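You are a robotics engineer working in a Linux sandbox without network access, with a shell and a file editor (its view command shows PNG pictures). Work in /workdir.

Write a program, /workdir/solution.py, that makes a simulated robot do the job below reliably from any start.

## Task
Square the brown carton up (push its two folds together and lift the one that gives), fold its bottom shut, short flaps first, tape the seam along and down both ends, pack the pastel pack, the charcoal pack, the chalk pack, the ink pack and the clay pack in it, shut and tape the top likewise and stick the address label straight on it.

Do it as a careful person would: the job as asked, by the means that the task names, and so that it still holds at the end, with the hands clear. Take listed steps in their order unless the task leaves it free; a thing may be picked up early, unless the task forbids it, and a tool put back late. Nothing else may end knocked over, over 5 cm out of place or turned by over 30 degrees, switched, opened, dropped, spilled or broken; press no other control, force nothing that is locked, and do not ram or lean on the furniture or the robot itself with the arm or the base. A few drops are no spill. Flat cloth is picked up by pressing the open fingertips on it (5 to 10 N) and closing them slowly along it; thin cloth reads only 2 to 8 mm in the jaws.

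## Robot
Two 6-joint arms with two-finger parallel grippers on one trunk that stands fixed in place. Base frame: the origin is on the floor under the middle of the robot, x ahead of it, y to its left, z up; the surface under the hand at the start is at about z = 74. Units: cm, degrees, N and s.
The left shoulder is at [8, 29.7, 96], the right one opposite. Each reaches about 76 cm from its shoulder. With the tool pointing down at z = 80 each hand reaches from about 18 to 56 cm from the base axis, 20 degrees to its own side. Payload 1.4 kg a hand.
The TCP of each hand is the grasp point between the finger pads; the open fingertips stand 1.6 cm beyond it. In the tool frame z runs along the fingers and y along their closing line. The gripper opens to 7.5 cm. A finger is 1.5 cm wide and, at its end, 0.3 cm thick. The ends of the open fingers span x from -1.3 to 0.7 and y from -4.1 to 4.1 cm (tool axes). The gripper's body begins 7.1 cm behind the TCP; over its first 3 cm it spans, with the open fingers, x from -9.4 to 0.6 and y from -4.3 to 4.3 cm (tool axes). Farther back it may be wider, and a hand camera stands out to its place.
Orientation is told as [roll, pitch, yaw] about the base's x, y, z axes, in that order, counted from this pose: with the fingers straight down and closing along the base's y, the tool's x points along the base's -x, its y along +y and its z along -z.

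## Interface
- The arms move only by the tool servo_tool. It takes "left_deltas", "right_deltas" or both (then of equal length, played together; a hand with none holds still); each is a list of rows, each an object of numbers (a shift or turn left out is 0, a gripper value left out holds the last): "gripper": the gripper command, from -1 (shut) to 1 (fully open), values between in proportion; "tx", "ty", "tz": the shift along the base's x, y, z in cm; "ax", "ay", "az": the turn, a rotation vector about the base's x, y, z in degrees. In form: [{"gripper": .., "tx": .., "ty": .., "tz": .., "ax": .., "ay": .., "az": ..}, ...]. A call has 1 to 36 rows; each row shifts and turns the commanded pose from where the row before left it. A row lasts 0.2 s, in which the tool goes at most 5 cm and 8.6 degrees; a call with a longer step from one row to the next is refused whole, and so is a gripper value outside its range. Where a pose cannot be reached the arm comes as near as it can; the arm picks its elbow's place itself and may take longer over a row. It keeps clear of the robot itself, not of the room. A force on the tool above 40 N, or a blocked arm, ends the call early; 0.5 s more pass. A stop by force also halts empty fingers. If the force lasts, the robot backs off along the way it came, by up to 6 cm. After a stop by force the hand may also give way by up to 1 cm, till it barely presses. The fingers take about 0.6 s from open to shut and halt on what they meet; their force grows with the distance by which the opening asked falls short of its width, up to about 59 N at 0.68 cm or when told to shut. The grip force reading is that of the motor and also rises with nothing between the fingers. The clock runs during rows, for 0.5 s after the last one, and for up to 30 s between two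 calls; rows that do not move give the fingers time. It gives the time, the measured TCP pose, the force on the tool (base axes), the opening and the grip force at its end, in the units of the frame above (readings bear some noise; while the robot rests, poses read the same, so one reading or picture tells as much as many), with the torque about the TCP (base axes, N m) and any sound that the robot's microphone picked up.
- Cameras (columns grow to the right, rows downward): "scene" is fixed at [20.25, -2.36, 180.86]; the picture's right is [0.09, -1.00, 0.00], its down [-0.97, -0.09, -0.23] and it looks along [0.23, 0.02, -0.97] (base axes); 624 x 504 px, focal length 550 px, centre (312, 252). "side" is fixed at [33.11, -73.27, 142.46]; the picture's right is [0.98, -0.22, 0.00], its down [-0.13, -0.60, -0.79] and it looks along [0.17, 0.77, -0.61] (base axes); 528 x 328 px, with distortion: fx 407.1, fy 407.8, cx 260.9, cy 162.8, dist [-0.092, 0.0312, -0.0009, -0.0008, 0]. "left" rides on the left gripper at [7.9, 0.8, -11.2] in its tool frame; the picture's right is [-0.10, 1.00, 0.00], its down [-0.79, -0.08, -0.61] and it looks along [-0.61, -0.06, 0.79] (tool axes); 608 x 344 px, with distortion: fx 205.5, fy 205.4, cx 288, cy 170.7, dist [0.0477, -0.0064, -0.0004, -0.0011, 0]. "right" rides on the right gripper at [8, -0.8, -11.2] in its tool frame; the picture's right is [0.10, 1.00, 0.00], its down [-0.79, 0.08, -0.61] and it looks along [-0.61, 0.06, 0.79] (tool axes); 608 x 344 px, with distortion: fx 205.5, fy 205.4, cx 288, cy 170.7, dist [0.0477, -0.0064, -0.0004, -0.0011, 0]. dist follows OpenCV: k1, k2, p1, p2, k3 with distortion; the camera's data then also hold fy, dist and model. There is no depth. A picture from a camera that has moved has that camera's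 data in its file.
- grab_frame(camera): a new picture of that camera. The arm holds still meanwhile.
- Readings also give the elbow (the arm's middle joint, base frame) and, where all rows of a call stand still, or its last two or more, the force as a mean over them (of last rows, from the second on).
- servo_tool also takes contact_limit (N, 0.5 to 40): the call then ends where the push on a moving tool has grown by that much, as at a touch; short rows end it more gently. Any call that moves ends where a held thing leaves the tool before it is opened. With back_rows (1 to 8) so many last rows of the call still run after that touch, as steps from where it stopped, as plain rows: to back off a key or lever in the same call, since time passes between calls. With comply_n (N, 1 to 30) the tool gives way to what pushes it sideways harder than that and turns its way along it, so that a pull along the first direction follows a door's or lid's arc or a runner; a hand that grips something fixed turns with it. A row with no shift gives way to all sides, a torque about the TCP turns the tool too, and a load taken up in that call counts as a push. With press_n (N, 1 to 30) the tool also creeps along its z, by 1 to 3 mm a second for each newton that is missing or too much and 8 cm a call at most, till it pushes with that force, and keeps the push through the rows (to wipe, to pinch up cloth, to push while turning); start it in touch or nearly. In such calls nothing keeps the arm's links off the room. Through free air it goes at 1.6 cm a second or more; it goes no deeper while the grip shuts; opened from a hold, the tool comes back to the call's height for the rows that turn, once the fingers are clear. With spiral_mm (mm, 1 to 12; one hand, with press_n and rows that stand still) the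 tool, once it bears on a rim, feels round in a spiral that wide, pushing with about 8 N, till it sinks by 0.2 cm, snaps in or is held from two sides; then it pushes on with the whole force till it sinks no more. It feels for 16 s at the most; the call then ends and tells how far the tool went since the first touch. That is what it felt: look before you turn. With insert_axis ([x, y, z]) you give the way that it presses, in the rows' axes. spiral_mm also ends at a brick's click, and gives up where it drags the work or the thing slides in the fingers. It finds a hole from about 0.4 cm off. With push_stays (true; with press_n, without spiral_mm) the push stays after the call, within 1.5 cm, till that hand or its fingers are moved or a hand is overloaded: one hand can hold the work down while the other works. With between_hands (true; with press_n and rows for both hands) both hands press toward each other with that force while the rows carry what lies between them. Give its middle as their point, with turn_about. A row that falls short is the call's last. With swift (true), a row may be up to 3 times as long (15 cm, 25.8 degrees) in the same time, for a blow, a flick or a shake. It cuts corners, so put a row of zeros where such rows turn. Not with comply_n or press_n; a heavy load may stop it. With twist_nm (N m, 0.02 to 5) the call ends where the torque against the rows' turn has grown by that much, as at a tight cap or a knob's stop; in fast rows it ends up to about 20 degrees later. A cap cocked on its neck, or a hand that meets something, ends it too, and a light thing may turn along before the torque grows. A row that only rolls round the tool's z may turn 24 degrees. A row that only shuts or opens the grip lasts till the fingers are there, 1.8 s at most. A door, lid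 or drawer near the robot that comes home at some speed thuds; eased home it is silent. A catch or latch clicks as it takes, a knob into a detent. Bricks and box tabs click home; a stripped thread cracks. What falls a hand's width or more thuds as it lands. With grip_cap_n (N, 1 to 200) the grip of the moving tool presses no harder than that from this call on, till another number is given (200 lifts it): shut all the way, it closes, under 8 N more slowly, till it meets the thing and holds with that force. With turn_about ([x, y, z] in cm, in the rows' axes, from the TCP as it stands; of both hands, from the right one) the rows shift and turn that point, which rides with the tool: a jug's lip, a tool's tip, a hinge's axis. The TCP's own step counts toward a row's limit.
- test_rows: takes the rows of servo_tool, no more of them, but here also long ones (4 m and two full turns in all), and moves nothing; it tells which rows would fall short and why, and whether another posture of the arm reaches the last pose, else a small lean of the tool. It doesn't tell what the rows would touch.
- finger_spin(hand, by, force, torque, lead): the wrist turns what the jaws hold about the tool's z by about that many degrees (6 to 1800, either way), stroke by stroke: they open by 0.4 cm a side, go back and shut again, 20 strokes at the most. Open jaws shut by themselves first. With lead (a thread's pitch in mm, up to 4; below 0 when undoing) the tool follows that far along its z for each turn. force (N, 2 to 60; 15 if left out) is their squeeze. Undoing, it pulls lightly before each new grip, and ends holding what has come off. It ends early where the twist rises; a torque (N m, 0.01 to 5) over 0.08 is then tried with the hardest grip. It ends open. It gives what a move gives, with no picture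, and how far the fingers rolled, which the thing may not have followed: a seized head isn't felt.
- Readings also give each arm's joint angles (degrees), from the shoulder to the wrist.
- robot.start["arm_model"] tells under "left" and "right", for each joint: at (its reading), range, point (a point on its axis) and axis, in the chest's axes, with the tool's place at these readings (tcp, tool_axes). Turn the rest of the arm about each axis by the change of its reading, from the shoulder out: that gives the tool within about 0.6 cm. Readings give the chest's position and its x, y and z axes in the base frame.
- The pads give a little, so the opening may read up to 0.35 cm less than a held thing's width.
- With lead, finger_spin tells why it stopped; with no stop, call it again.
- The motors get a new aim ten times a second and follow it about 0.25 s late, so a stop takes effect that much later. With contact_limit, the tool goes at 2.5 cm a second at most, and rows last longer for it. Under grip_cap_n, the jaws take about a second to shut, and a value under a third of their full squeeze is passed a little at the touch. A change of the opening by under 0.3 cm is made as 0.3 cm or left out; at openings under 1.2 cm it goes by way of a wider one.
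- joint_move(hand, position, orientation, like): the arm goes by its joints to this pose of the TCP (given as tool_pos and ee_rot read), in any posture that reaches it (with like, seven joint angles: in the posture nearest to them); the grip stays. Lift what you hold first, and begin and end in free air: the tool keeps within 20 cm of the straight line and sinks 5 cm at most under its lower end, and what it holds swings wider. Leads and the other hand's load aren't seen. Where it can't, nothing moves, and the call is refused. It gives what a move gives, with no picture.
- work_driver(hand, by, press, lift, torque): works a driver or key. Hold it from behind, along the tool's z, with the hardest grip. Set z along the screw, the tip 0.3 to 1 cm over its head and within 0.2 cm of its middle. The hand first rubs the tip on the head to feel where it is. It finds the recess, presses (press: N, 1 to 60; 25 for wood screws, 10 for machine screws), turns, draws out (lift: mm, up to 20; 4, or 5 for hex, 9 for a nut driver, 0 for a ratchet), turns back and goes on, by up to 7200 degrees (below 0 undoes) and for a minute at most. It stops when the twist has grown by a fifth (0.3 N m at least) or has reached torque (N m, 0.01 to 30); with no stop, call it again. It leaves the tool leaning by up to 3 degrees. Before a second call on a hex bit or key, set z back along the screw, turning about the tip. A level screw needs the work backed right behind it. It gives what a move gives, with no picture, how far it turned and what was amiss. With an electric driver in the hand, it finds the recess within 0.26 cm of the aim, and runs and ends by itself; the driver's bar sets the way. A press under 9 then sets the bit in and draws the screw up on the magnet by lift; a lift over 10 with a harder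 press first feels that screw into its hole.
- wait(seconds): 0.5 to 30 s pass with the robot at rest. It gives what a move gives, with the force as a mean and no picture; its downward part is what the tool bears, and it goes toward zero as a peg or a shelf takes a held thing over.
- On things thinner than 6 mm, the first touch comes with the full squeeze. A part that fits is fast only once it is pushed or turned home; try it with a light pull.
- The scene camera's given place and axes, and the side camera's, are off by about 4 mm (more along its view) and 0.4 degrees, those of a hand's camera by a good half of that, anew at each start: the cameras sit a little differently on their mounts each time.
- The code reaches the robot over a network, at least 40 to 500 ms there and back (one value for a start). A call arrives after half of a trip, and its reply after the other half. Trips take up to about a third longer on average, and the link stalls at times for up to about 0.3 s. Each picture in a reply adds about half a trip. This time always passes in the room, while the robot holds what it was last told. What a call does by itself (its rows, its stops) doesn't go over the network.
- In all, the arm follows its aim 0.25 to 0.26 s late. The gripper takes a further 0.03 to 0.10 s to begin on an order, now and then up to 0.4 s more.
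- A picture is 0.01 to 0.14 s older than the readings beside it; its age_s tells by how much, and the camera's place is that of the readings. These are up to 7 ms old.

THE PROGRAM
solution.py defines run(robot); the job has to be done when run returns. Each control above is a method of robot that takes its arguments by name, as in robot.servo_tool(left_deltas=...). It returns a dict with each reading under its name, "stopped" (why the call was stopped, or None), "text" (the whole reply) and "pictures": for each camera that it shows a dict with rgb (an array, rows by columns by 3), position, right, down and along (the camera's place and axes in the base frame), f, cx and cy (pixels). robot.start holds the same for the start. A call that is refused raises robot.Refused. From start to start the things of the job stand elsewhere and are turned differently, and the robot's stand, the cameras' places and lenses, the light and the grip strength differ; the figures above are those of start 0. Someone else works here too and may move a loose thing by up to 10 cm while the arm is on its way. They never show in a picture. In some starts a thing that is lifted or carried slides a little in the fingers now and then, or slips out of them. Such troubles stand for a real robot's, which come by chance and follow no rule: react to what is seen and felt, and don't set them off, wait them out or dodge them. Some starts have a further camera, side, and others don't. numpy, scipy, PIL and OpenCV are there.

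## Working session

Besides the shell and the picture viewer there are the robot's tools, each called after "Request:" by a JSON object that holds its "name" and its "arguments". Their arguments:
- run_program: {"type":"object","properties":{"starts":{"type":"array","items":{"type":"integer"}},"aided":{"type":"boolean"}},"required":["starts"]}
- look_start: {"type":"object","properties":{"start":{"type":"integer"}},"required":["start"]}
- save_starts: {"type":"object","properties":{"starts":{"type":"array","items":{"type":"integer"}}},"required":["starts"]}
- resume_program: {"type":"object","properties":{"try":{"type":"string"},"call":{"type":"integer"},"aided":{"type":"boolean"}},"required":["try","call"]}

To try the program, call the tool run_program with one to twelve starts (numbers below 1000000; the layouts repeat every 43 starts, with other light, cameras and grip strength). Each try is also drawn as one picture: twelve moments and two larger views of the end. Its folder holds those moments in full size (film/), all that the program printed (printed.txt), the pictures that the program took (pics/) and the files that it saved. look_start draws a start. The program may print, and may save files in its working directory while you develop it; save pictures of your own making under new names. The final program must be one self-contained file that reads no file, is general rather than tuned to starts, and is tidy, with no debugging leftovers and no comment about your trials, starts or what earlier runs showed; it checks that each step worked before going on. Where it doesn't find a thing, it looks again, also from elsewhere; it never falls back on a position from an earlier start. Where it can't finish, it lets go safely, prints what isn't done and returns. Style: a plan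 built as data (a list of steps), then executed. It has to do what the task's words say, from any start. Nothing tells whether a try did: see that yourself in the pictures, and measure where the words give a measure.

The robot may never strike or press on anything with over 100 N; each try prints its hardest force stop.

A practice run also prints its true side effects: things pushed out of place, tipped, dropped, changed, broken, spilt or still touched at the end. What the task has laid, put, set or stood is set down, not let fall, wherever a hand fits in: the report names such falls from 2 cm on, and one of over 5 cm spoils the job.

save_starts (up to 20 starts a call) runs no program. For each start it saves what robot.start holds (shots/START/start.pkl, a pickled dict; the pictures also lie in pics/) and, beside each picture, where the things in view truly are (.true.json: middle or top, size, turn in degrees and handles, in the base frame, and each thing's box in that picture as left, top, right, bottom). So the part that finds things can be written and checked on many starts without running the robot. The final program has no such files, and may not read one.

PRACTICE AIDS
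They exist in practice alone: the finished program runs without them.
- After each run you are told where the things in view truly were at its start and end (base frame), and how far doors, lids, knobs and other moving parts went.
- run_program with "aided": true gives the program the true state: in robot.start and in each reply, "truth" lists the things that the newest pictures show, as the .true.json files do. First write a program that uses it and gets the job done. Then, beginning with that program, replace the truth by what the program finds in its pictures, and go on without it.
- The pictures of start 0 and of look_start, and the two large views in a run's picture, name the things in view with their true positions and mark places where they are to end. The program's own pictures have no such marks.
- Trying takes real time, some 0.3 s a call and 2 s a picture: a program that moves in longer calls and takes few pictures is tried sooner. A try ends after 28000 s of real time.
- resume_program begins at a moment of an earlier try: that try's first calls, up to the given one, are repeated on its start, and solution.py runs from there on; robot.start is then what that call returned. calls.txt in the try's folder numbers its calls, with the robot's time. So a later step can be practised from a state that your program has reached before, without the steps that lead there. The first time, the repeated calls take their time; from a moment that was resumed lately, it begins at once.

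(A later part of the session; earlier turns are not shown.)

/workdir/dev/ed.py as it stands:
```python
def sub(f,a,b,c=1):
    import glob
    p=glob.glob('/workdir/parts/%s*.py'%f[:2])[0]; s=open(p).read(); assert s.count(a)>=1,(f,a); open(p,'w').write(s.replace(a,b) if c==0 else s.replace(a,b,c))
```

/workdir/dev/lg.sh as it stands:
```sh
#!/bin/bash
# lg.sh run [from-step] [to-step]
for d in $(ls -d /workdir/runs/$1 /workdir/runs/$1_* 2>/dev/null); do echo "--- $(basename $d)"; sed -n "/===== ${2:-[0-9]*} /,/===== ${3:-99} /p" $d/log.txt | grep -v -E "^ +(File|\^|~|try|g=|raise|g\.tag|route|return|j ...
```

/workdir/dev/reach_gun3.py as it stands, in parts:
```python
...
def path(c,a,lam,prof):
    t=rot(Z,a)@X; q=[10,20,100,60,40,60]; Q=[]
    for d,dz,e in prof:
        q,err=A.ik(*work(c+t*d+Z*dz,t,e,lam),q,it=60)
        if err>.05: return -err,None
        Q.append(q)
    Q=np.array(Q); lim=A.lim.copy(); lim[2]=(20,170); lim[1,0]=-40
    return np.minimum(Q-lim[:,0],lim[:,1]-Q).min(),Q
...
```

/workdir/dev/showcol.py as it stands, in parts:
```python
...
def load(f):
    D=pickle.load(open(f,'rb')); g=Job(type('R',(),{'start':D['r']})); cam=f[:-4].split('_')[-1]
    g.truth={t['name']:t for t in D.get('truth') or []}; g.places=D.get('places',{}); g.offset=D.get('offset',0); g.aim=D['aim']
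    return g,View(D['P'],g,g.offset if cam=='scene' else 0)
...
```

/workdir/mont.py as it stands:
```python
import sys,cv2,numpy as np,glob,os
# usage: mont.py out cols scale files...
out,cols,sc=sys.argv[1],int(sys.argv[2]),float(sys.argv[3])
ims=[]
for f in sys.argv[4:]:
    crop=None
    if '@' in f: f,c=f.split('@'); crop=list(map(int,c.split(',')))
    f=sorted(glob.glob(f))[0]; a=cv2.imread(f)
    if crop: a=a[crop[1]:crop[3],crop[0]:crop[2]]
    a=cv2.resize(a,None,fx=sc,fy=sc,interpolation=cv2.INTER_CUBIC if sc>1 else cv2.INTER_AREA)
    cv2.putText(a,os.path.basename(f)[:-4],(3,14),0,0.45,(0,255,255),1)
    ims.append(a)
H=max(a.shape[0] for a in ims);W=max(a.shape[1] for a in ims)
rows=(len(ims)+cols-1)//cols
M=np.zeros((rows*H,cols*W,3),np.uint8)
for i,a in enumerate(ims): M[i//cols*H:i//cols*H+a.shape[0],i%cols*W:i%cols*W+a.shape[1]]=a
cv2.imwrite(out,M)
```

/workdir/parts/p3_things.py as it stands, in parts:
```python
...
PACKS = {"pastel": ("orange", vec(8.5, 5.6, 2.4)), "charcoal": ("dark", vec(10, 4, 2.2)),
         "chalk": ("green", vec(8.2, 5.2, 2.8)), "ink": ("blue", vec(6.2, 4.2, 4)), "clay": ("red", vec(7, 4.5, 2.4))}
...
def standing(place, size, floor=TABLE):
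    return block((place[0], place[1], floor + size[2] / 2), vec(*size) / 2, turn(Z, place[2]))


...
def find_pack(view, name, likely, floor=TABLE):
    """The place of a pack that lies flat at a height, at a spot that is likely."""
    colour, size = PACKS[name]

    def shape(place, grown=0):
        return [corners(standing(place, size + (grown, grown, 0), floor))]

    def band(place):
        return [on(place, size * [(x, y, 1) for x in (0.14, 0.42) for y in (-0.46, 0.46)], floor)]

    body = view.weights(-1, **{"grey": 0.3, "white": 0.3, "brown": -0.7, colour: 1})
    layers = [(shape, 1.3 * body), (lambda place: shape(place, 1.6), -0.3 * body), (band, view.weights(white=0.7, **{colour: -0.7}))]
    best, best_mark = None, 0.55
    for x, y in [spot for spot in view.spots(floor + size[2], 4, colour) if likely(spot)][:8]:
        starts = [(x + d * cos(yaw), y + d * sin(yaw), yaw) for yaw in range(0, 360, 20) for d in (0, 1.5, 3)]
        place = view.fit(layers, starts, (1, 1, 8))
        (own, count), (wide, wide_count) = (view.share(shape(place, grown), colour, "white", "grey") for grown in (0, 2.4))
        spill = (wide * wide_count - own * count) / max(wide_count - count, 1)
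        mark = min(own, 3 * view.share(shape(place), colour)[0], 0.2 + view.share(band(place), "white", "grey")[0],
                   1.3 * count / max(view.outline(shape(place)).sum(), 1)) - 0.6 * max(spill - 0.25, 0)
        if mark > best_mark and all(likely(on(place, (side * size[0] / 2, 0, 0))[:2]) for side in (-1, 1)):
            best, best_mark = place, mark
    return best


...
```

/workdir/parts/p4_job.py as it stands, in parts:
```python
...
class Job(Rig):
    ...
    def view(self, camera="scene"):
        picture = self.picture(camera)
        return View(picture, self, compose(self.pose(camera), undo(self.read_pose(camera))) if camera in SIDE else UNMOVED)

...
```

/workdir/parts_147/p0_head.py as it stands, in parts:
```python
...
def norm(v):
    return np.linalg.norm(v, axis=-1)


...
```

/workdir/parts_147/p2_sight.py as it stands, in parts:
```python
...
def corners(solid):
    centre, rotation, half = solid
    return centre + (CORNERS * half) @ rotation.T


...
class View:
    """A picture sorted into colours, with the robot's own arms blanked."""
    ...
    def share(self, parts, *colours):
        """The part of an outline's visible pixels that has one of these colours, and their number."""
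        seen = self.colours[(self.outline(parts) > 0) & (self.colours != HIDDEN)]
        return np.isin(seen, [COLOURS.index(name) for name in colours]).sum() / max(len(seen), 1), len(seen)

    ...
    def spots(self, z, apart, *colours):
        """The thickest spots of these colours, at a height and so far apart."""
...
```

View /workdir/runs/148_start115/film.png

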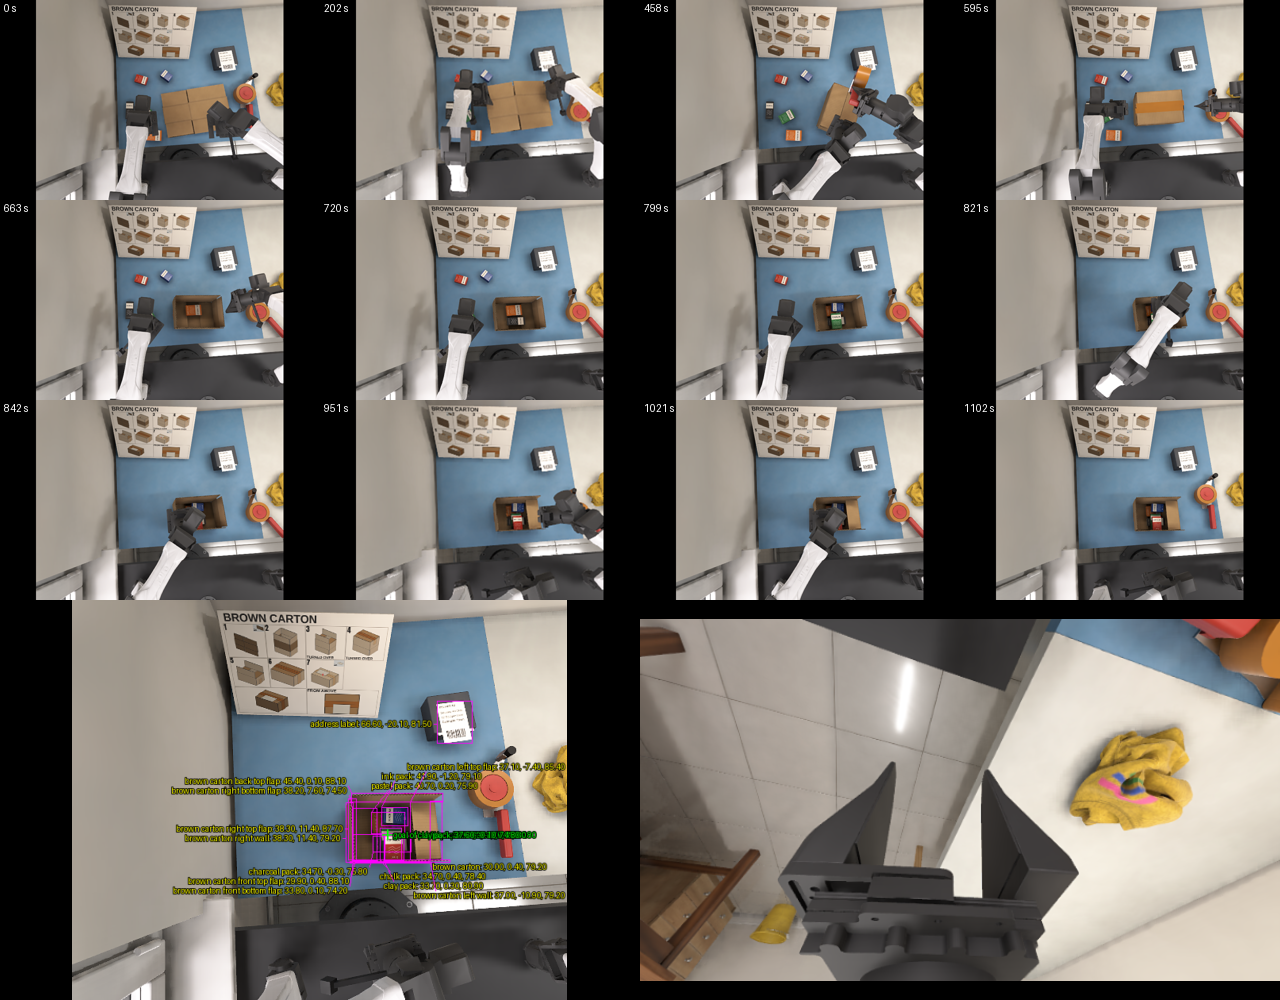

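```bash
cd /workdir; R=runs/148_start121/pics; python3 mont.py v/m.png 3 0.7 $R/534_scene.png $R/538_scene.png $R/539_side.png $R/541_left.png $R/547_left.png $R/557_left.png $R/566_left.png $R/573_left.png $R/584_left.png; sed -n 500,560p runs/148_start121/calls.txt | awk '{printf "%s:%s:%s ", $1,$2,substr($4,1,5)}'; echo; bash dev/lg.sh 147_start102 21 22 | cut -c1-200 | head -50
```

```text
500:971.8:grab_ 501:972.6:grab_ 502:973.3:grab_ 503:976.0:servo 504:976.2:grab_ 505:976.8:grab_ 506:980.4:servo 507:980.6:grab_ 508:983.1:servo 509:983.3:grab_ 510:986.0:servo 511:986.2:grab_ 512:996.4:servo 513:996.6:grab_ 514:1000.3:servo 515:1000.5:grab_ 516:1001.3:grab_ 517:1002.0:grab_ 518:1005.6:servo 519:1005.8:grab_ 520:1008.3:servo 521:1008.5:grab_ 522:1011.2:servo 523:1011.4:grab_ 524:1014.4:servo 525:1015.7:servo 526:1016.9:servo 527:1018.8:servo 528:1020.3:servo 529:1021.6:servo 530:1022.9:servo 531:1024.6:servo 532:1024.8:grab_ 533:1028.2:servo 534:1028.3:grab_ 535:1029.0:grab_ 536:1029.7:grab_ 537:1033.3:servo 538:1035.9:servo 539:1036.1:grab_ 540:1039.8:servo 541:1040.0:grab_ 542:1040.7:grab_ 543:1041.3:grab_ 544:1045.1:servo 545:1046.4:servo 546:1048.5:servo 547:1049.8:servo 548:1050.9:servo 549:1052.8:servo 550:1053.0:grab_ 551:1056.4:servo 552:1056.6:grab_ 553:1057.3:grab_ 554:1058.0:grab_ 555:1061.6:servo 556:1061.8:grab_ 557:1064.3:servo 558:1064.5:grab_ 559:1067.2:servo 560:1067.3:grab_ 
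--- 147_start102
===== 21 fold the top's right short flap
[480 t847] seek carton [43.6 4.1 88.8 89.4] err [1. 0.1 -0.2]
[482 t853] seek carton [43.6 4.1 88.9 89.1] err [1. 0.1 -0.1]
[484 t858] hold left 0.3 
[488 t864] right 23 25 6.1 -1.2 6 0.4 0.3 
[489 t865] right 35 36 5.8 -1.1 6.5 0.3 0.3 
[490 t867] right 46 48 5.6 -0.8 7.0 0.3 0.3 
[491 t869] right 58 71 5.6 -0.5 7.5 0.4 0.3 
[492 t870] right 81 89 5.2 -0.4 6.7 0.4 0.1 
[493 t871] right 99 111 5.7 0.1 6.4 0.7 -0.0 
[494 t872] right 121 138 6.3 -0.2 5.8 0.7 -0.1 
[495 t874] right 148 156 6.2 0.8 4.5 0.5 -0.1 
[497 t878] bent [161.2 6.1 0.7] 
===== 22 fold the top's left short flap
```

View /workdir/v/m.png

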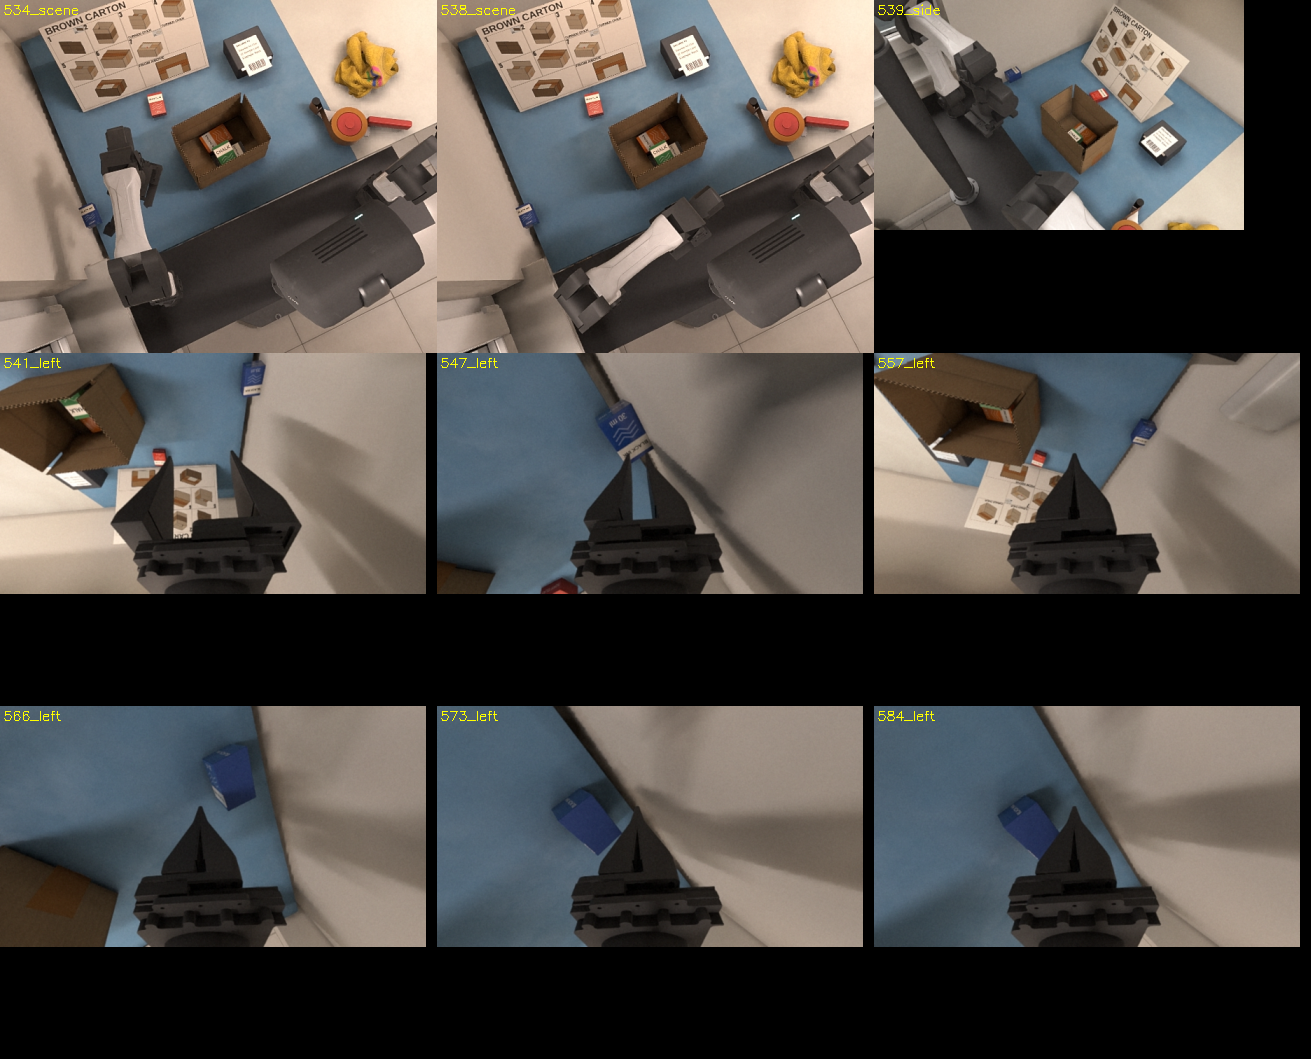

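```bash
cd /workdir/dev; cat vw.py | head -40; cat ../runs/148_start121/pics/569_scene.json | head -c 600; echo; grep -h "bent \[" ../runs/14[3-7]_start*/log.txt | awk '{print $4}' | tr -d '[' | awk '$1>105' | sort -n | head -12 | tr '\n' ' '; grep -n "def find_pack" -A26 ../parts/p3_things.py | grep dbg; grep -n dbg ../parts/p8_packs.py
```

```text
"""views of saved pictures"""
from dv import *
import dv
class FR(Rig):
    def __init__(s,D): s.reading=D['r']; s.errors=D['errors']; s.load=dict.fromkeys(SIDE,NO_LOAD)
def load(f):
    D=pickle.load(open(f if f.startswith('/') else glob.glob('/workdir/runs/'+f+'*.pkl')[0],'rb')); r=FR(D); cam=[c for c in('left','right','scene','side') if c in os.path.basename(f if f.startswith('/') else glob.glob('/workdir/runs/'+f+'*.pkl')[0]).split('_')[-1]][0]
    v=View(D['P'],r,compose(r.pose(cam),undo(r.read_pose(cam))) if cam in SIDE else UNMOVED); return v,D,r
def tc(D):
    T={t['name']:t for t in D['truth']}; g=type('G',(),{'truth':T}); c,yaw,sh,fl=true_carton(g,T); return V(*c[:2],yaw,sh) if c is not None else None
{"position": [4.37, 15.96, 215.17], "right": [-0.4216, -0.9068, 0.0], "down": [-0.8874, 0.4126, -0.2057], "along": [0.1865, -0.0867, -0.9786], "f": 678.3, "cx": 312.0, "cy": 252.0, "age_s": 0.022}
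156.8 157.4 158.7 158.9 159. 159.8 160. 160.2 161.2 162.9 163. 163.2 102:    dbg(job, "drag", name, place, way, np.degrees(np.arccos(-start[1][2, 2])), turn_between(DOWN, start[1]))
109:    dbg(job, "dragged", name, job.spot("left", TIP), "slide")
140:                dbg(job, "grasp", grasp)
161:    dbg(job, "seized", name, job.width("left"), offset, "pack")
198:    dbg(job, "carton from the hand", None if seen is None else (at_height(seen - place, 0) @ np.array(axes(place)).T, seen[2:] - place[2:]))
209:    dbg(job, "entry", name, lag, "pack")
211:    dbg(job, "lowered", name, job.pose("left")[0] - way[-1][0], job.force("left"), "pack")
214:    dbg(job, "stowed", name, job.pose("left")[0][2] - way[-1][0][2] + HOVER, job.force("left"), "pack")
250:    dbg(job, "berth", name, None if place is None else (at_height(place, 0) - at_height(carton, 0)) @ np.array(axes(carton)).T, "pack")
257:    dbg(job, "from above", share * count)
```

```bash
cd /workdir/dev; for d in ../runs/14[1-7]_start* ../runs/13[5-9]_start*; do [ -f $d/log.txt ] && awk '/^===== /{on=($2==19)} on && /seized|from the hand|berth/' $d/log.txt | sed -E 's/^\[[0-9]+ t[0-9]+\] //; s/carton from the hand/H/' | cut -c1-75 | tr '\n' '|' | sed "s/\$/ $(basename $d)\n/"; done | grep berth | head -30; cat > t1.py <<'EOF'
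from dv import *
import json
def pic(f):
    P=json.load(open(f[:-4]+'.json')); P['rgb']=cv2.imread(f)[...,::-1].copy(); return P
if __name__=='__main__':
  for n in '534_scene 538_scene 539_side 541_left 547_left 566_left 568_scene 569_scene 570_side 573_left 576_scene 577_side 584_left 587_scene'.split():
    v=View(pic('/workdir/runs/148_start121/pics/%s.png'%n))
    print(n, find_pack(v,'ink',lambda s:True), [s.round(1) for s in v.spots(78,4,'blue')][:3])
EOF
python3 t1.py
```

```text
seized ink 4.2 0 |H [[-0.8 -1.1], [-3.7 -0. ]] |berth ink [-0.4  4. ] | 146_start86
seized ink 4.2 0.0 |H [[ 0.1 -0.4], [-2.5 -1.8]] |berth ink None | 146_start94
seized ink 4.1 -0.3 |H [[0.4 0.1], [0.3 2.9]] |berth ink [0.1 3.8] | 146_start97
seized ink 4.3 -0.1 |H [[-0.6 -0.3], [-3.4  0.5]] |berth ink [-0.7  4. ] | 147_start101
seized ink 4.2 -0.2 |H [[0.5 0.1], [-0.6  1.6]] |berth ink [-0.   3.7] | 147_start102
seized ink 4.1 -0.1 |H [[-0.1  0.2], [0.2 0.2]] |berth ink [-0.2  3.9] | 147_start103
seized ink 4.3 0.2 |H [[-0.4  0.2], [0.4 0.8]] |berth ink [-0.5  3.7] | 147_start104
seized ink 4.1 -0.3 |H [[ 2.3 -2.6], [-18.9   0.3]] |berth ink [0.1 4. ] | 147_start105
seized ink 4.2 -0.1 |H [[-0.5 -0.2], [-2.9 -3.3]] |berth ink [-0.5  3.8] | 147_start106
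seized ink 4.1 0 |H [[ 0.5 -0.3], [-0.   0.8]] |berth ink [-0.4  3.8] | 147_start107
seized ink 4.1 -0.1 |H [[ 0.  -0.2], [-1.  0.]] |berth ink [0.3 3.9] | 147_start111
seized ink 4.1 -0.2 |H None |berth ink [0.8 4.2] | 147_start112
seized clay [6.0, 10, 0] 4.4 0 | s 35.2 b 17.4 z [74.0, 76.4] yaw -90 tilt |berth clay [-0.4 -2. ] | s -0.4 b -3.8 z [79.7, 82.3] yaw -90 tilt 2| 136_start30
seized clay [348.5, 10, 0] 4.5 0.7 | s 16.1 b 14.0 z [74.0, 76.4] yaw 75 ti|berth clay [-1.4 -4.1] | s -1.4 b -4.0 z [79.7, 82.1] yaw 88 tilt 0| 136_start43
seized clay [369.8, 10, 0] 4.4 -0.0 | s 18.5 b 15.9 z [74.0, 76.4] yaw -87 |berth clay [-0.8 -2.4] | s 0.4 b -3.8 z [79.7, 82.1] yaw -89 tilt 0| 136_start48
seized clay [66.4, 10, 0] 4.4 0.3 | s 32.6 b 15.0 z [74.0, 76.4] yaw -26 ti|berth clay [ 0.1 -3.7] | s 0.1 b -3.9 z [79.7, 82.3] yaw -90 tilt 2| 136_start55
seized clay [346.6, 10, 0] 4.4 0.5 | s 14.4 b 15.4 z [74.0, 76.4] yaw 71 ti|berth clay [-0.3 -3.8] | s -0.4 b -3.8 z [79.7, 82.1] yaw -90 tilt 0| 136_start57
seized clay [353.3, 15, 0] 4.4 0.4 | s 16.4 b 14.8 z [74.0, 76.4] yaw 84 ti|berth clay [ 0.7 -3. ] | s 0.7 b -3.9 z [79.7, 82.3] yaw 89 tilt 2| 136_start78
seized clay 4.4 0.2 | s 24.2 b 8.7 z [74.0, 76.4] yaw -22 tilt 0|berth clay [-1.3 -2.4] | s -0.1 b -4.0 z [81.1, 83.5] yaw -90 tilt 0| 137_start3
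seized clay 4.5 0.0 | s 26.4 b 4.2 z [74.0, 76.4] yaw 61 tilt 0|berth clay [-0.1 -3.9] | s -0.1 b -3.8 z [78.6, 83.6] yaw -90 tilt 24| 137_start37
seized clay 4.5 0.1 | s 22.2 b 15.1 z [74.0, 76.4] yaw -16 tilt 0|berth clay [-0.  -2.7] | s -0.2 b -3.0 z [78.7, 83.3] yaw 88 tilt 18| 137_start44
seized clay 4.6 -0.0 | s 21.7 b 17.3 z [74.0, 76.4] yaw 34 tilt 0|berth clay None | s 0.3 b -4.2 z [77.7, 84.4] yaw -90 tilt 46| 137_start47
seized clay 4.5 0.2 | s 20.5 b 14.0 z [74.0, 76.4] yaw 52 tilt 0|berth clay None | s 0.1 b -4.3 z [79.7, 86.6] yaw -90 tilt 49| 137_start49
seized clay 4.4 0.1 | s 28.6 b 12.2 z [74.0, 76.4] yaw 12 tilt 0|seized clay 4.4 0.0 | s 29.3 b 11.3 z [74.0, 76.4] yaw 16 tilt 0|berth clay [ 0.3 -3.8] | s -0.1 b -6.3 z [74.3, 81.3] yaw -90 tilt 90| 137_start51
seized clay 4.5 0.8 | s 20.6 b 20.6 z [74.0, 76.4] yaw -67 tilt 0|berth clay [-0.1 -0.9] | s -0.2 b -3.6 z [79.6, 82.3] yaw -90 tilt 2| 137_start54
seized clay 4.4 0.5 | s 35.4 b 18.4 z [74.0, 76.4] yaw -90 tilt 0|seized clay 4.4 0.1 | s 35.9 b 15.4 z [74.0, 76.4] yaw -86 tilt 0|berth clay [ 0. -4.] | s -0.2 b -4.0 z [79.6, 82.3] yaw -90 tilt 2| 137_start56
seized clay 4.6 -0.0 | s 17.1 b 17.8 z [74.0, 76.4] yaw -63 tilt 0|berth clay None | s -0.2 b -4.0 z [79.7, 82.1] yaw -89 tilt 0| 137_start58
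seized clay 4.4 0.2 | s 33.1 b 15.6 z [74.0, 76.4] yaw -52 tilt 0|berth clay None | s 0.0 b -4.0 z [79.7, 85.9] yaw -89 tilt 38| 137_start60
seized clay 4.4 -0.1 | s 32.6 b 14.0 z [74.0, 76.4] yaw -89 tilt 0|berth clay [-0.6 -0.7] | s -0.0 b -3.9 z [78.9, 84.0] yaw -90 tilt 25| 137_start61
seized clay 4.5 -0.0 | s 25.2 b 17.1 z [74.0, 76.4] yaw -47 tilt 0|berth clay None | s 0.2 b -3.9 z [79.7, 82.3] yaw -90 tilt 2| 138_start62
534_scene [35.79 43.88 90.24] [array([34.4, 42.1])]
538_scene [35.84 43.91 84.35] [array([34.7, 41.3])]
539_side [36.82 45.5  94.27] [array([34.5, 41.1])]
541_left [37.01 43.   82.09] [array([35.5, 41.4])]
547_left None [array([35.2, 43. ])]
566_left None [array([35.5, 37. ])]
568_scene None [array([35.8, 36.9])]
569_scene None [array([35.8, 36.9])]
570_side [36.27 39.94 84.31] [array([35. , 37.1])]
573_left None [array([35.3, 37.5])]
576_scene None [array([35.8, 36.9])]
577_side [36.49 40.27 86.17] [array([35.2, 37.5])]
584_left None [array([34.5, 33.7])]
587_scene None [array([34.8, 33.3])]
```

```bash
cd /workdir/dev; cat > e.py <<'EOF'
from ed import sub
sub('p3','''    """The place of a pack that lies flat at a height, at a spot that is likely."""''','''    """The place of a pack that lies flat at a height, at a spot that is likely. It shows its white band, or else a plain face."""''')
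sub('p3','''        mark = min(own, 3 * view.share(shape(place), colour)[0], 0.2 + view.share(band(place), "white", "grey")[0],
''','''        coloured = view.share(shape(place), colour)[0]
        mark = min(own, 3 * coloured, max(0.2 + view.share(band(place), "white", "grey")[0], coloured - 0.25),
''')
EOF
python3 e.py; python3 t1.py; cat > t2.py <<'EOF'
from t1 import *
import time
# pictures after packing: nothing may be found on the table
n=0
for d in sorted(glob.glob('/workdir/runs/148_start*')):
    if d[-3:] in('121',): continue
    F=sorted(glob.glob(d+'/pics/*.png'),key=lambda f:int(os.path.basename(f).split('_')[0]))
    F=F[int(len(F)*0.8):] if d[-3:]!='115' else F[-10:]
    pick=[f for f in F if 'scene' in f][::9]+[f for f in F if 'left' in f][:1]
    for f in pick:
        v=View(pic(f)); n+=1
        for name in PACKS:
            p=find_pack(v,name,lambda s:22<s[0]<78 and -25<s[1]<46 and norm(s-(41,0))>13)
            if p is not None:
                sh=[corners(standing(p,PACKS[name][1]))]
                print(f[14:],name,p.round(),round(v.share(sh,PACKS[name][0])[0],2))
print(n)
EOF
export OMP_NUM_THREADS=1; time python3 t2.py
```

```text
534_scene [35.79 43.88 90.24] [array([34.4, 42.1])]
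538_scene [35.84 43.91 84.35] [array([34.7, 41.3])]
539_side [36.82 45.5  94.27] [array([34.5, 41.1])]
541_left [37.01 43.   82.09] [array([35.5, 41.4])]
547_left None [array([35.2, 43. ])]
566_left [36.64 36.85 -7.16] [array([35.5, 37. ])]
568_scene [ 36.66  37.11 351.32] [array([35.8, 36.9])]
569_scene [36.8  37.21 -3.11] [array([35.8, 36.9])]
570_side [36.27 39.94 84.31] [array([35. , 37.1])]
573_left [36.38 37.59 -4.95] [array([35.3, 37.5])]
576_scene [36.82 37.15 -1.58] [array([35.8, 36.9])]
577_side [36.49 40.27 86.17] [array([35.2, 37.5])]
584_left [ 35.41  33.54 348.54] [array([34.5, 33.7])]
587_scene [35.79 33.65 -2.96] [array([34.8, 33.3])]
148_start114/pics/670_scene.png charcoal [ 29.  25. 244.] 0.61
148_start114/pics/778_scene.png charcoal [ 48.  29. 110.] 0.6
148_start114/pics/775_left.png charcoal [28. 16. 53.] 0.99
148_start116/pics/667_scene.png charcoal [ 48.  17. 142.] 0.58
148_start116/pics/717_scene.png charcoal [ 31.  22. 169.] 0.96
148_start116/pics/717_scene.png clay [ 32.  10. 211.] 0.39
148_start116/pics/775_scene.png charcoal [ 47.  33. 107.] 0.56
148_start117/pics/730_scene.png charcoal [ 49. -23. 198.] 0.47
148_start117/pics/760_scene.png charcoal [ 45.  29. 242.] 0.61
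148_start118/pics/640_scene.png charcoal [ 76. -20.  95.] 0.44
148_start118/pics/682_scene.png charcoal [ 75. -20. 245.] 0.37
148_start118/pics/740_scene.png charcoal [ 76. -20.  94.] 0.44
148_start119/pics/658_scene.png charcoal [ 32. -15. 123.] 0.36
148_start119/pics/725_scene.png charcoal [ 38.  17. 157.] 0.38
148_start119/pics/755_scene.png charcoal [24. 31. 82.] 0.42
148_start119/pics/751_left.png charcoal [24. 11. 90.] 0.97
148_start120/pics/648_scene.png charcoal [ 66. -20. 192.] 0.47
148_start120/pics/695_scene.png charcoal [ 66. -20. 192.] 0.47
148_start120/pics/755_scene.png charcoal [ 66. -20. 191.] 0.47
148_start120/pics/752_left.png charcoal [ 65. -20. 359.] 0.95
148_start122/pics/968_scene.png charcoal [46. 30. 93.] 0.34
148_start122/pics/964_left.png charcoal [ 61. -16.  -2.] 0.98
148_start123/pics/747_scene.png charcoal [ 56.  19. 151.] 0.64
148_start123/pics/808_scene.png charcoal [ 29.  19. 119.] 0.58
148_start123/pics/873_scene.png charcoal [ 25.  29. 122.] 0.65
148_start123/pics/903_scene.png charcoal [ 50.  38. 108.] 0.58
148_start124/pics/663_scene.png charcoal [32. 26. 56.] 0.52
148_start124/pics/720_scene.png charcoal [ 55.  32. 163.] 0.4
148_start125/pics/764_scene.png charcoal [31. 27. 22.] 0.56
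51
real	1m51.482s
user	1m50.528s
sys	0m0.864s
```

```bash
cd /workdir/dev; grep -n "def fold_short" -A18 ../parts/p6_flaps.py; cat whole.py; sed -n 1,200p dv.py | cut -c1-220
```

```text
164:def fold_short(job, name):
165-    """Bends a short flap far in, so that it springs back to level. The other hand holds an upright flap."""
166-    anchor = other(name)
167-    if job.flaps[name] > 88:
168-        return
169-    if not job.anchors:
170-        keep_in_reach(job, name)
171-    hold_flap(job, anchor, long_grip if anchor == "right" else short_grip)
172-    leave_flap(job, name, short_grip if name == "left" else long_grip)
173-    bender, rest, origin = Bender(job, name), job.aim[anchor], job.pose(anchor)[0]
174-    bent = bender.bend(lambda push: pushing(anchor, rest, 0 * Z, 0.6 * push * bender.out),
175-                       lambda: (job.pose(anchor)[0] - origin) * (1, 1, 0))
176-    job.line(anchor, rest)
177-    bender.finish(bent)
178-
179-
180-def behind_wall(job, hand, force=0, off=0, up=0):
181-    """The aim with which shut fingers back a long wall at its crease: the left hand's the far one, the right hand's the near one."""
182-    along, across = axes(job.places["carton"])
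import sys; sys.path.insert(0,'/workdir/dev')
from dv import *
def run(robot):
    with logged():
        g=DRig(robot); go(g,0,patience=4)
"""dev layer: loads the parts into one namespace, adds logging, truth and checkpoints"""
import glob, pickle, os, sys, time
for _f in sorted(glob.glob('/workdir/parts/p*.py')): exec(compile(open(_f).read(),_f,'exec'),globals())
np.set_printoptions(precision=2,suppress=True,linewidth=220)
V=vec
class DRig(Job):
    def __init__(s,robot,n=0):
        Job.__init__(s,robot); s.n=n; s.truth={}; s.k=0; s.heed(robot.start); s.log=[]; s.tag=''
    def __getstate__(s): return {k:v for k,v in s.__dict__.items() if k!='robot'}
    def heed(s,r):
        for t in r.get('truth') or []: s.truth[t['name']]=t
        if r.get('pictures'):
            s.last={t['name']:t for t in r.get('truth') or []}; s.aided=bool(s.truth)
            if 'scene' in r['pictures'] and s.last:
                c,yaw,_,_=true_carton(s,s.last)
                if c is not None and yaw==yaw: s.true_box=V(*c[:2],yaw)
    def call(s,control,**kw):
        s.n+=1; r=Rig.call(s,control,**kw); s.heed(r)
        for l in r.get('text','').split('\n'):
            if any(w in l.lower() for w in ('sound','heard','micro')): print('   SOUND [%d]'%s.n,l[:200])
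        if control=='servo_tool' and 'out of reach' in r['text']: print('   !! [%d]'%s.n,[l[:200] for l in r['text'].split('\n') if 'out of reach' in l])
        elif r.get('stopped') and 'contact_limit' not in kw:
            print('   !! [%d]'%s.n,r['stopped'][:110])
            for h in SIDE: s.show(h)
        return r
    def route(s,h,goal,width):
        w=Rig.route(s,h,goal,width); q=np.array([np.interp(np.linspace(0,3,31),range(4),j) for j in w.T]).T; c=s.clearance(h,q,width)
        if c[3:-3].min()<2: print('   route',h,'[%d] clearance'%s.n,c[::3].round(1))
        return w
    def show(s,h,tag=''):
        p,R=s.pose(h); q,m=inverse(h,*s.aim[h])
        print(f"[{s.n}] {tag} {h[0]} t{s.reading['clock']} p{p.round(1)} e{(p-s.aim[h][0]).round(1)} r{turn_between(s.aim[h][1],R).round(0)} m{m:.0f} F{s.force(h)} w{s.width(h)}")
    def pic(s,cam,name=''):
        r=s.call('grab_frame',camera=cam); P=r['pictures'][cam]; s.k+=1; name=f'p{s.k:03d}_{name}_{cam}'
        cv2.imwrite(name+'.png',P['rgb'][:,:,::-1])
        pickle.dump(dict(P=P,r={k:v for k,v in s.reading.items() if k not in('pictures','arm_model')},truth=r.get('truth'),aim=dict(s.aim),errors=s.errors,places=dict(s.places),n=s.n),open(name+'.pkl','wb'))
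        return P
    def picture(s,camera): return s.pic(camera,s.tag)
    def save(s,name,extra=None):
        pickle.dump((s,extra),open(f'ck_{name}.pkl','wb')); print('CHECKPOINT',name,'call',s.n,'t',s.reading['clock'])
    def box(s,tag='',cam='scene'):
        r=s.call('grab_frame',camera=cam); T={t['name']:t for t in r['truth']}
        W={k:V(*T[n]['centre']) for k,n in (('f','brown carton'),('b','brown carton back wall'),('l','brown carton left wall'),('r','brown carton right wall')) if n in T}
        ax=[T[n]['axis'] for n in T if n.endswith('wall')]
        fl=' '.join('%s%s%d'%(k[13],k.split()[3][0],round(t['now'])) for k,t in sorted(T.items()) if k.endswith('flap') and abs(t['now'])>1.5)
        c=(W['f']+W['b'])/2 if 'f' in W and 'b' in W else (W['l']+W['r'])/2 if 'l' in W and 'r' in W else None
        yaw=T['brown carton']['yaw']%180 if 'brown carton' in T else None
        if tag is not None: print(tag,'c',None if c is None else c.round(1),'yaw',yaw,'axis',ax[:1],'shear',s.truth['brown carton left wall']['now'],fl,'F',s.force('left').round(),s.force('right').round())
        return c,yaw
    def world(s):
        for k,t in s.truth.items():
            if k.endswith('pack') or k in('red tape gun','label feeder'):
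                s.solids[k.split()[-2] if 'gun' not in k else 'gun']=block(t['centre'],V(*t['size'])/2,turn(Z,t['yaw']))
def old(robot,path):
    sys.path.insert(0,'/workdir/dev'); o=pickle.load(open('/workdir/runs/'+path,'rb'))
    s=DRig.__new__(DRig); s.robot=type('R',(),{'start':o.r}); Rig.__init__(s,s.robot); s.robot=robot; s.aim=dict(o.cmd); s.n=o.n; s.truth=o.truth; s.k=0; return s
def resume(robot,path):
    s,extra=pickle.load(open('/workdir/runs/'+path,'rb')); s.robot=robot; s.k=0; s.__dict__.setdefault('sounds',''); s.__dict__.setdefault('adrift',set()); s.__dict__.setdefault('loosened',False); s.__dict__.setdefault('
import contextlib, traceback
@contextlib.contextmanager
def logged():
    with open('log.txt','w',buffering=1) as f, contextlib.redirect_stdout(f):
        try: yield
        except Exception: traceback.print_exc(file=f)
def true_place(g,k):
    t=g.truth.get({'label':'address label','gun':'red tape gun','flat':'brown carton'}.get(k,k+' pack'))
    if t is None: return None
    if k=='gun': return V(*t['handles'][0][:2],t['yaw'])
    if k=='flat': return V(*(V(*t['centre'])+7.5*V(cos(t['yaw']),sin(t['yaw']),0))[:2],t['yaw']+180)
    return V(*t['centre'][:2],t['yaw']+90)
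def err(g,k,p=None):
    t=true_place(g,k); p=g.places.get(k) if p is None else p
    return None if t is None or p is None else V(*(p-t)[:2],wrap(p[2]-t[2],180)).round(1)
def true_carton(g,T):
    W={k:V(*T[n]['centre']) for k,n in (('f','brown carton'),('b','brown carton back wall'),('l','brown carton left wall'),('r','brown carton right wall')) if n in T}
    c=(W['f']+W['b'])/2 if 'f' in W and 'b' in W else (W['l']+W['r'])/2 if 'l' in W and 'r' in W else None
    sh=g.truth.get('brown carton left wall',{}).get('now',90); yaw=T['brown carton']['yaw']%180 if 'brown carton' in T else np.nan
    fl=' '.join('%s%s%d'%(k[13],k.split()[3][0],round(t['now'])) for k,t in sorted(T.items()) if k.endswith('flap') and abs(t['now'])>2.5)
    return c,yaw,sh,fl
class Stop(BaseException): pass
def go(g,first=0,until=99,patience=99):
    g.until,g.patience,g.troubles=until,patience,0
    try: print("UNDONE",execute(g,first))
    except Stop: pass
def fmt(a): return '%.1f'%a if isinstance(a,(float,np.floating)) else str(a.round(1)) if isinstance(a,np.ndarray) else str([fmt(x) for x in a]).replace("'",'') if isinstance(a,(list,tuple)) else str(a)
def dbg(g,*a):
    if not isinstance(g,DRig): return
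    if a[0]=='step': g.tag='s%02d'%a[1]; print('=====',a[1],PLAN[a[1]][0]); return
    if a[0]=='done':
        g.save('%02d'%a[1])
        if a[1]>=getattr(g,'until',99): raise Stop()
        return
    if a[0]=='trouble':
        t=traceback.extract_tb(sys.exc_info()[2]); print('TROUBLE [%d]'%g.n,type(sys.exc_info()[1]).__name__,' > '.join('%s:%d'%(f.name,f.lineno) for f in t[1:])); g.troubles=getattr(g,'troubles',0)+1
        if g.troubles>getattr(g,'patience',99): print(sys.exc_info()[1]); raise Stop()
        return
    key=a[-1] if isinstance(a[-1],str) and a[-1] in('truth','roller','pack','label','gun','slide') and len(a)>1 else None; s=' '.join(fmt(x) for x in (a[:-1] if key else a)); x=''
    try:
        if a[0] in('seek','seek near') and a[2] is not None:
            if a[1] in('carton','tube'):
                c,yaw,sh,fl=true_carton(g,g.last)
                if c is not None: x='err %s shear %d %s'%(fmt(V(*(a[2][:2]-c[:2]),wrap(a[2][2]-yaw,180))),sh,fl)
            elif a[1]=='gun' and len(a[2])>3: G=g.last.get('red tape gun'); x='true %s %s tilt %s'%(fmt(V(*G['handles'][0])-GUN_Z*Z),G['yaw'],G['tilt']) if G else ''
            elif a[1] in('label','gun','flat',*PACKS): x='err %s'%err(g,a[1],a[2])
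        if key and g.aided and key in getattr(g,'peek',()):
            g.call('grab_frame',camera='right' if key in('roller','gun') else 'scene'); T=g.last
            if key=='truth': c,yaw,sh,fl=true_carton(g,T); x='| c %s yaw %.0f shear %.0f %s'%(fmt(c),yaw,sh,fl)
            if key=='roller' and 'red tape gun' in T:
                p=g.true_box; t,B=axes(p); G=T['red tape gun']; H=V(*G['handles'][0])-V(*p[:2],g.crease+LID); d=V(*G['centre'])-V(*G['handles'][0])
                z=complex(d@t,d[2]); z=z/abs(z)*np.sqrt(max(9.51**2-(d@B)**2,1))*np.exp(1j*np.radians(18.9))*23.76/9.51
                x='| true '+fmt(V(H@t+z.real,H[2]+z.imag,H@B+2.5*d@B,np.degrees(np.angle(-z))-8.47))
            if key=='gun':
                G=T['red tape gun']; P=compose(g.pose('right'),undo(g.grasp)); H=(V(*G['handles'][0])-P[0])@P[1]; C=(V(*G['centre'])-P[0])@P[1]; x='| handle %s centre-handle %s'%(fmt(H),fmt(C-H))
            if key=='slide':
                g.call('grab_frame',camera='left'); t=g.truth[a[1]+' pack']; x='| %s yaw %d tilt %d'%(fmt(V(*t['centre'])),t['yaw']+90,t['tilt'])
            if key in('pack','label'):
                if key=='pack': g.call('grab_frame',camera='left')
                t=g.truth[a[1]+' pack' if key=='pack' else 'address label']; p=g.true_box; A,B=axes(p); d=V(*t['centre'])-V(*p[:2],0)
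                x='| s %.1f b %.1f z %s yaw %d tilt %d'%(d@A,d@B,t['foot_top_z'],wrap(t['yaw']+90-p[2],180),t['tilt'])
        if key=='roller': x+=' F '+fmt(g.force('right'))
    except Exception as e: x='?'+repr(e)
    print('[%d t%d]'%(g.n,g.reading['clock']),s,x)
del run
def run_plan(g,first=0,last=99):
    """dev executor: no retries, a checkpoint after each step"""
    for i,(words,step,*args) in list(enumerate(PLAN))[first:last+1]:
        g.tag='s%02d'%i; print('=====',i,words); step(g,*args); g.save('%02d'%i)
def auto(robot,run,ck):
    return resume(robot,'%s_%s/ck_%02d.pkl'%(run,os.path.basename(os.getcwd()).split('_')[1],ck))[0]
```

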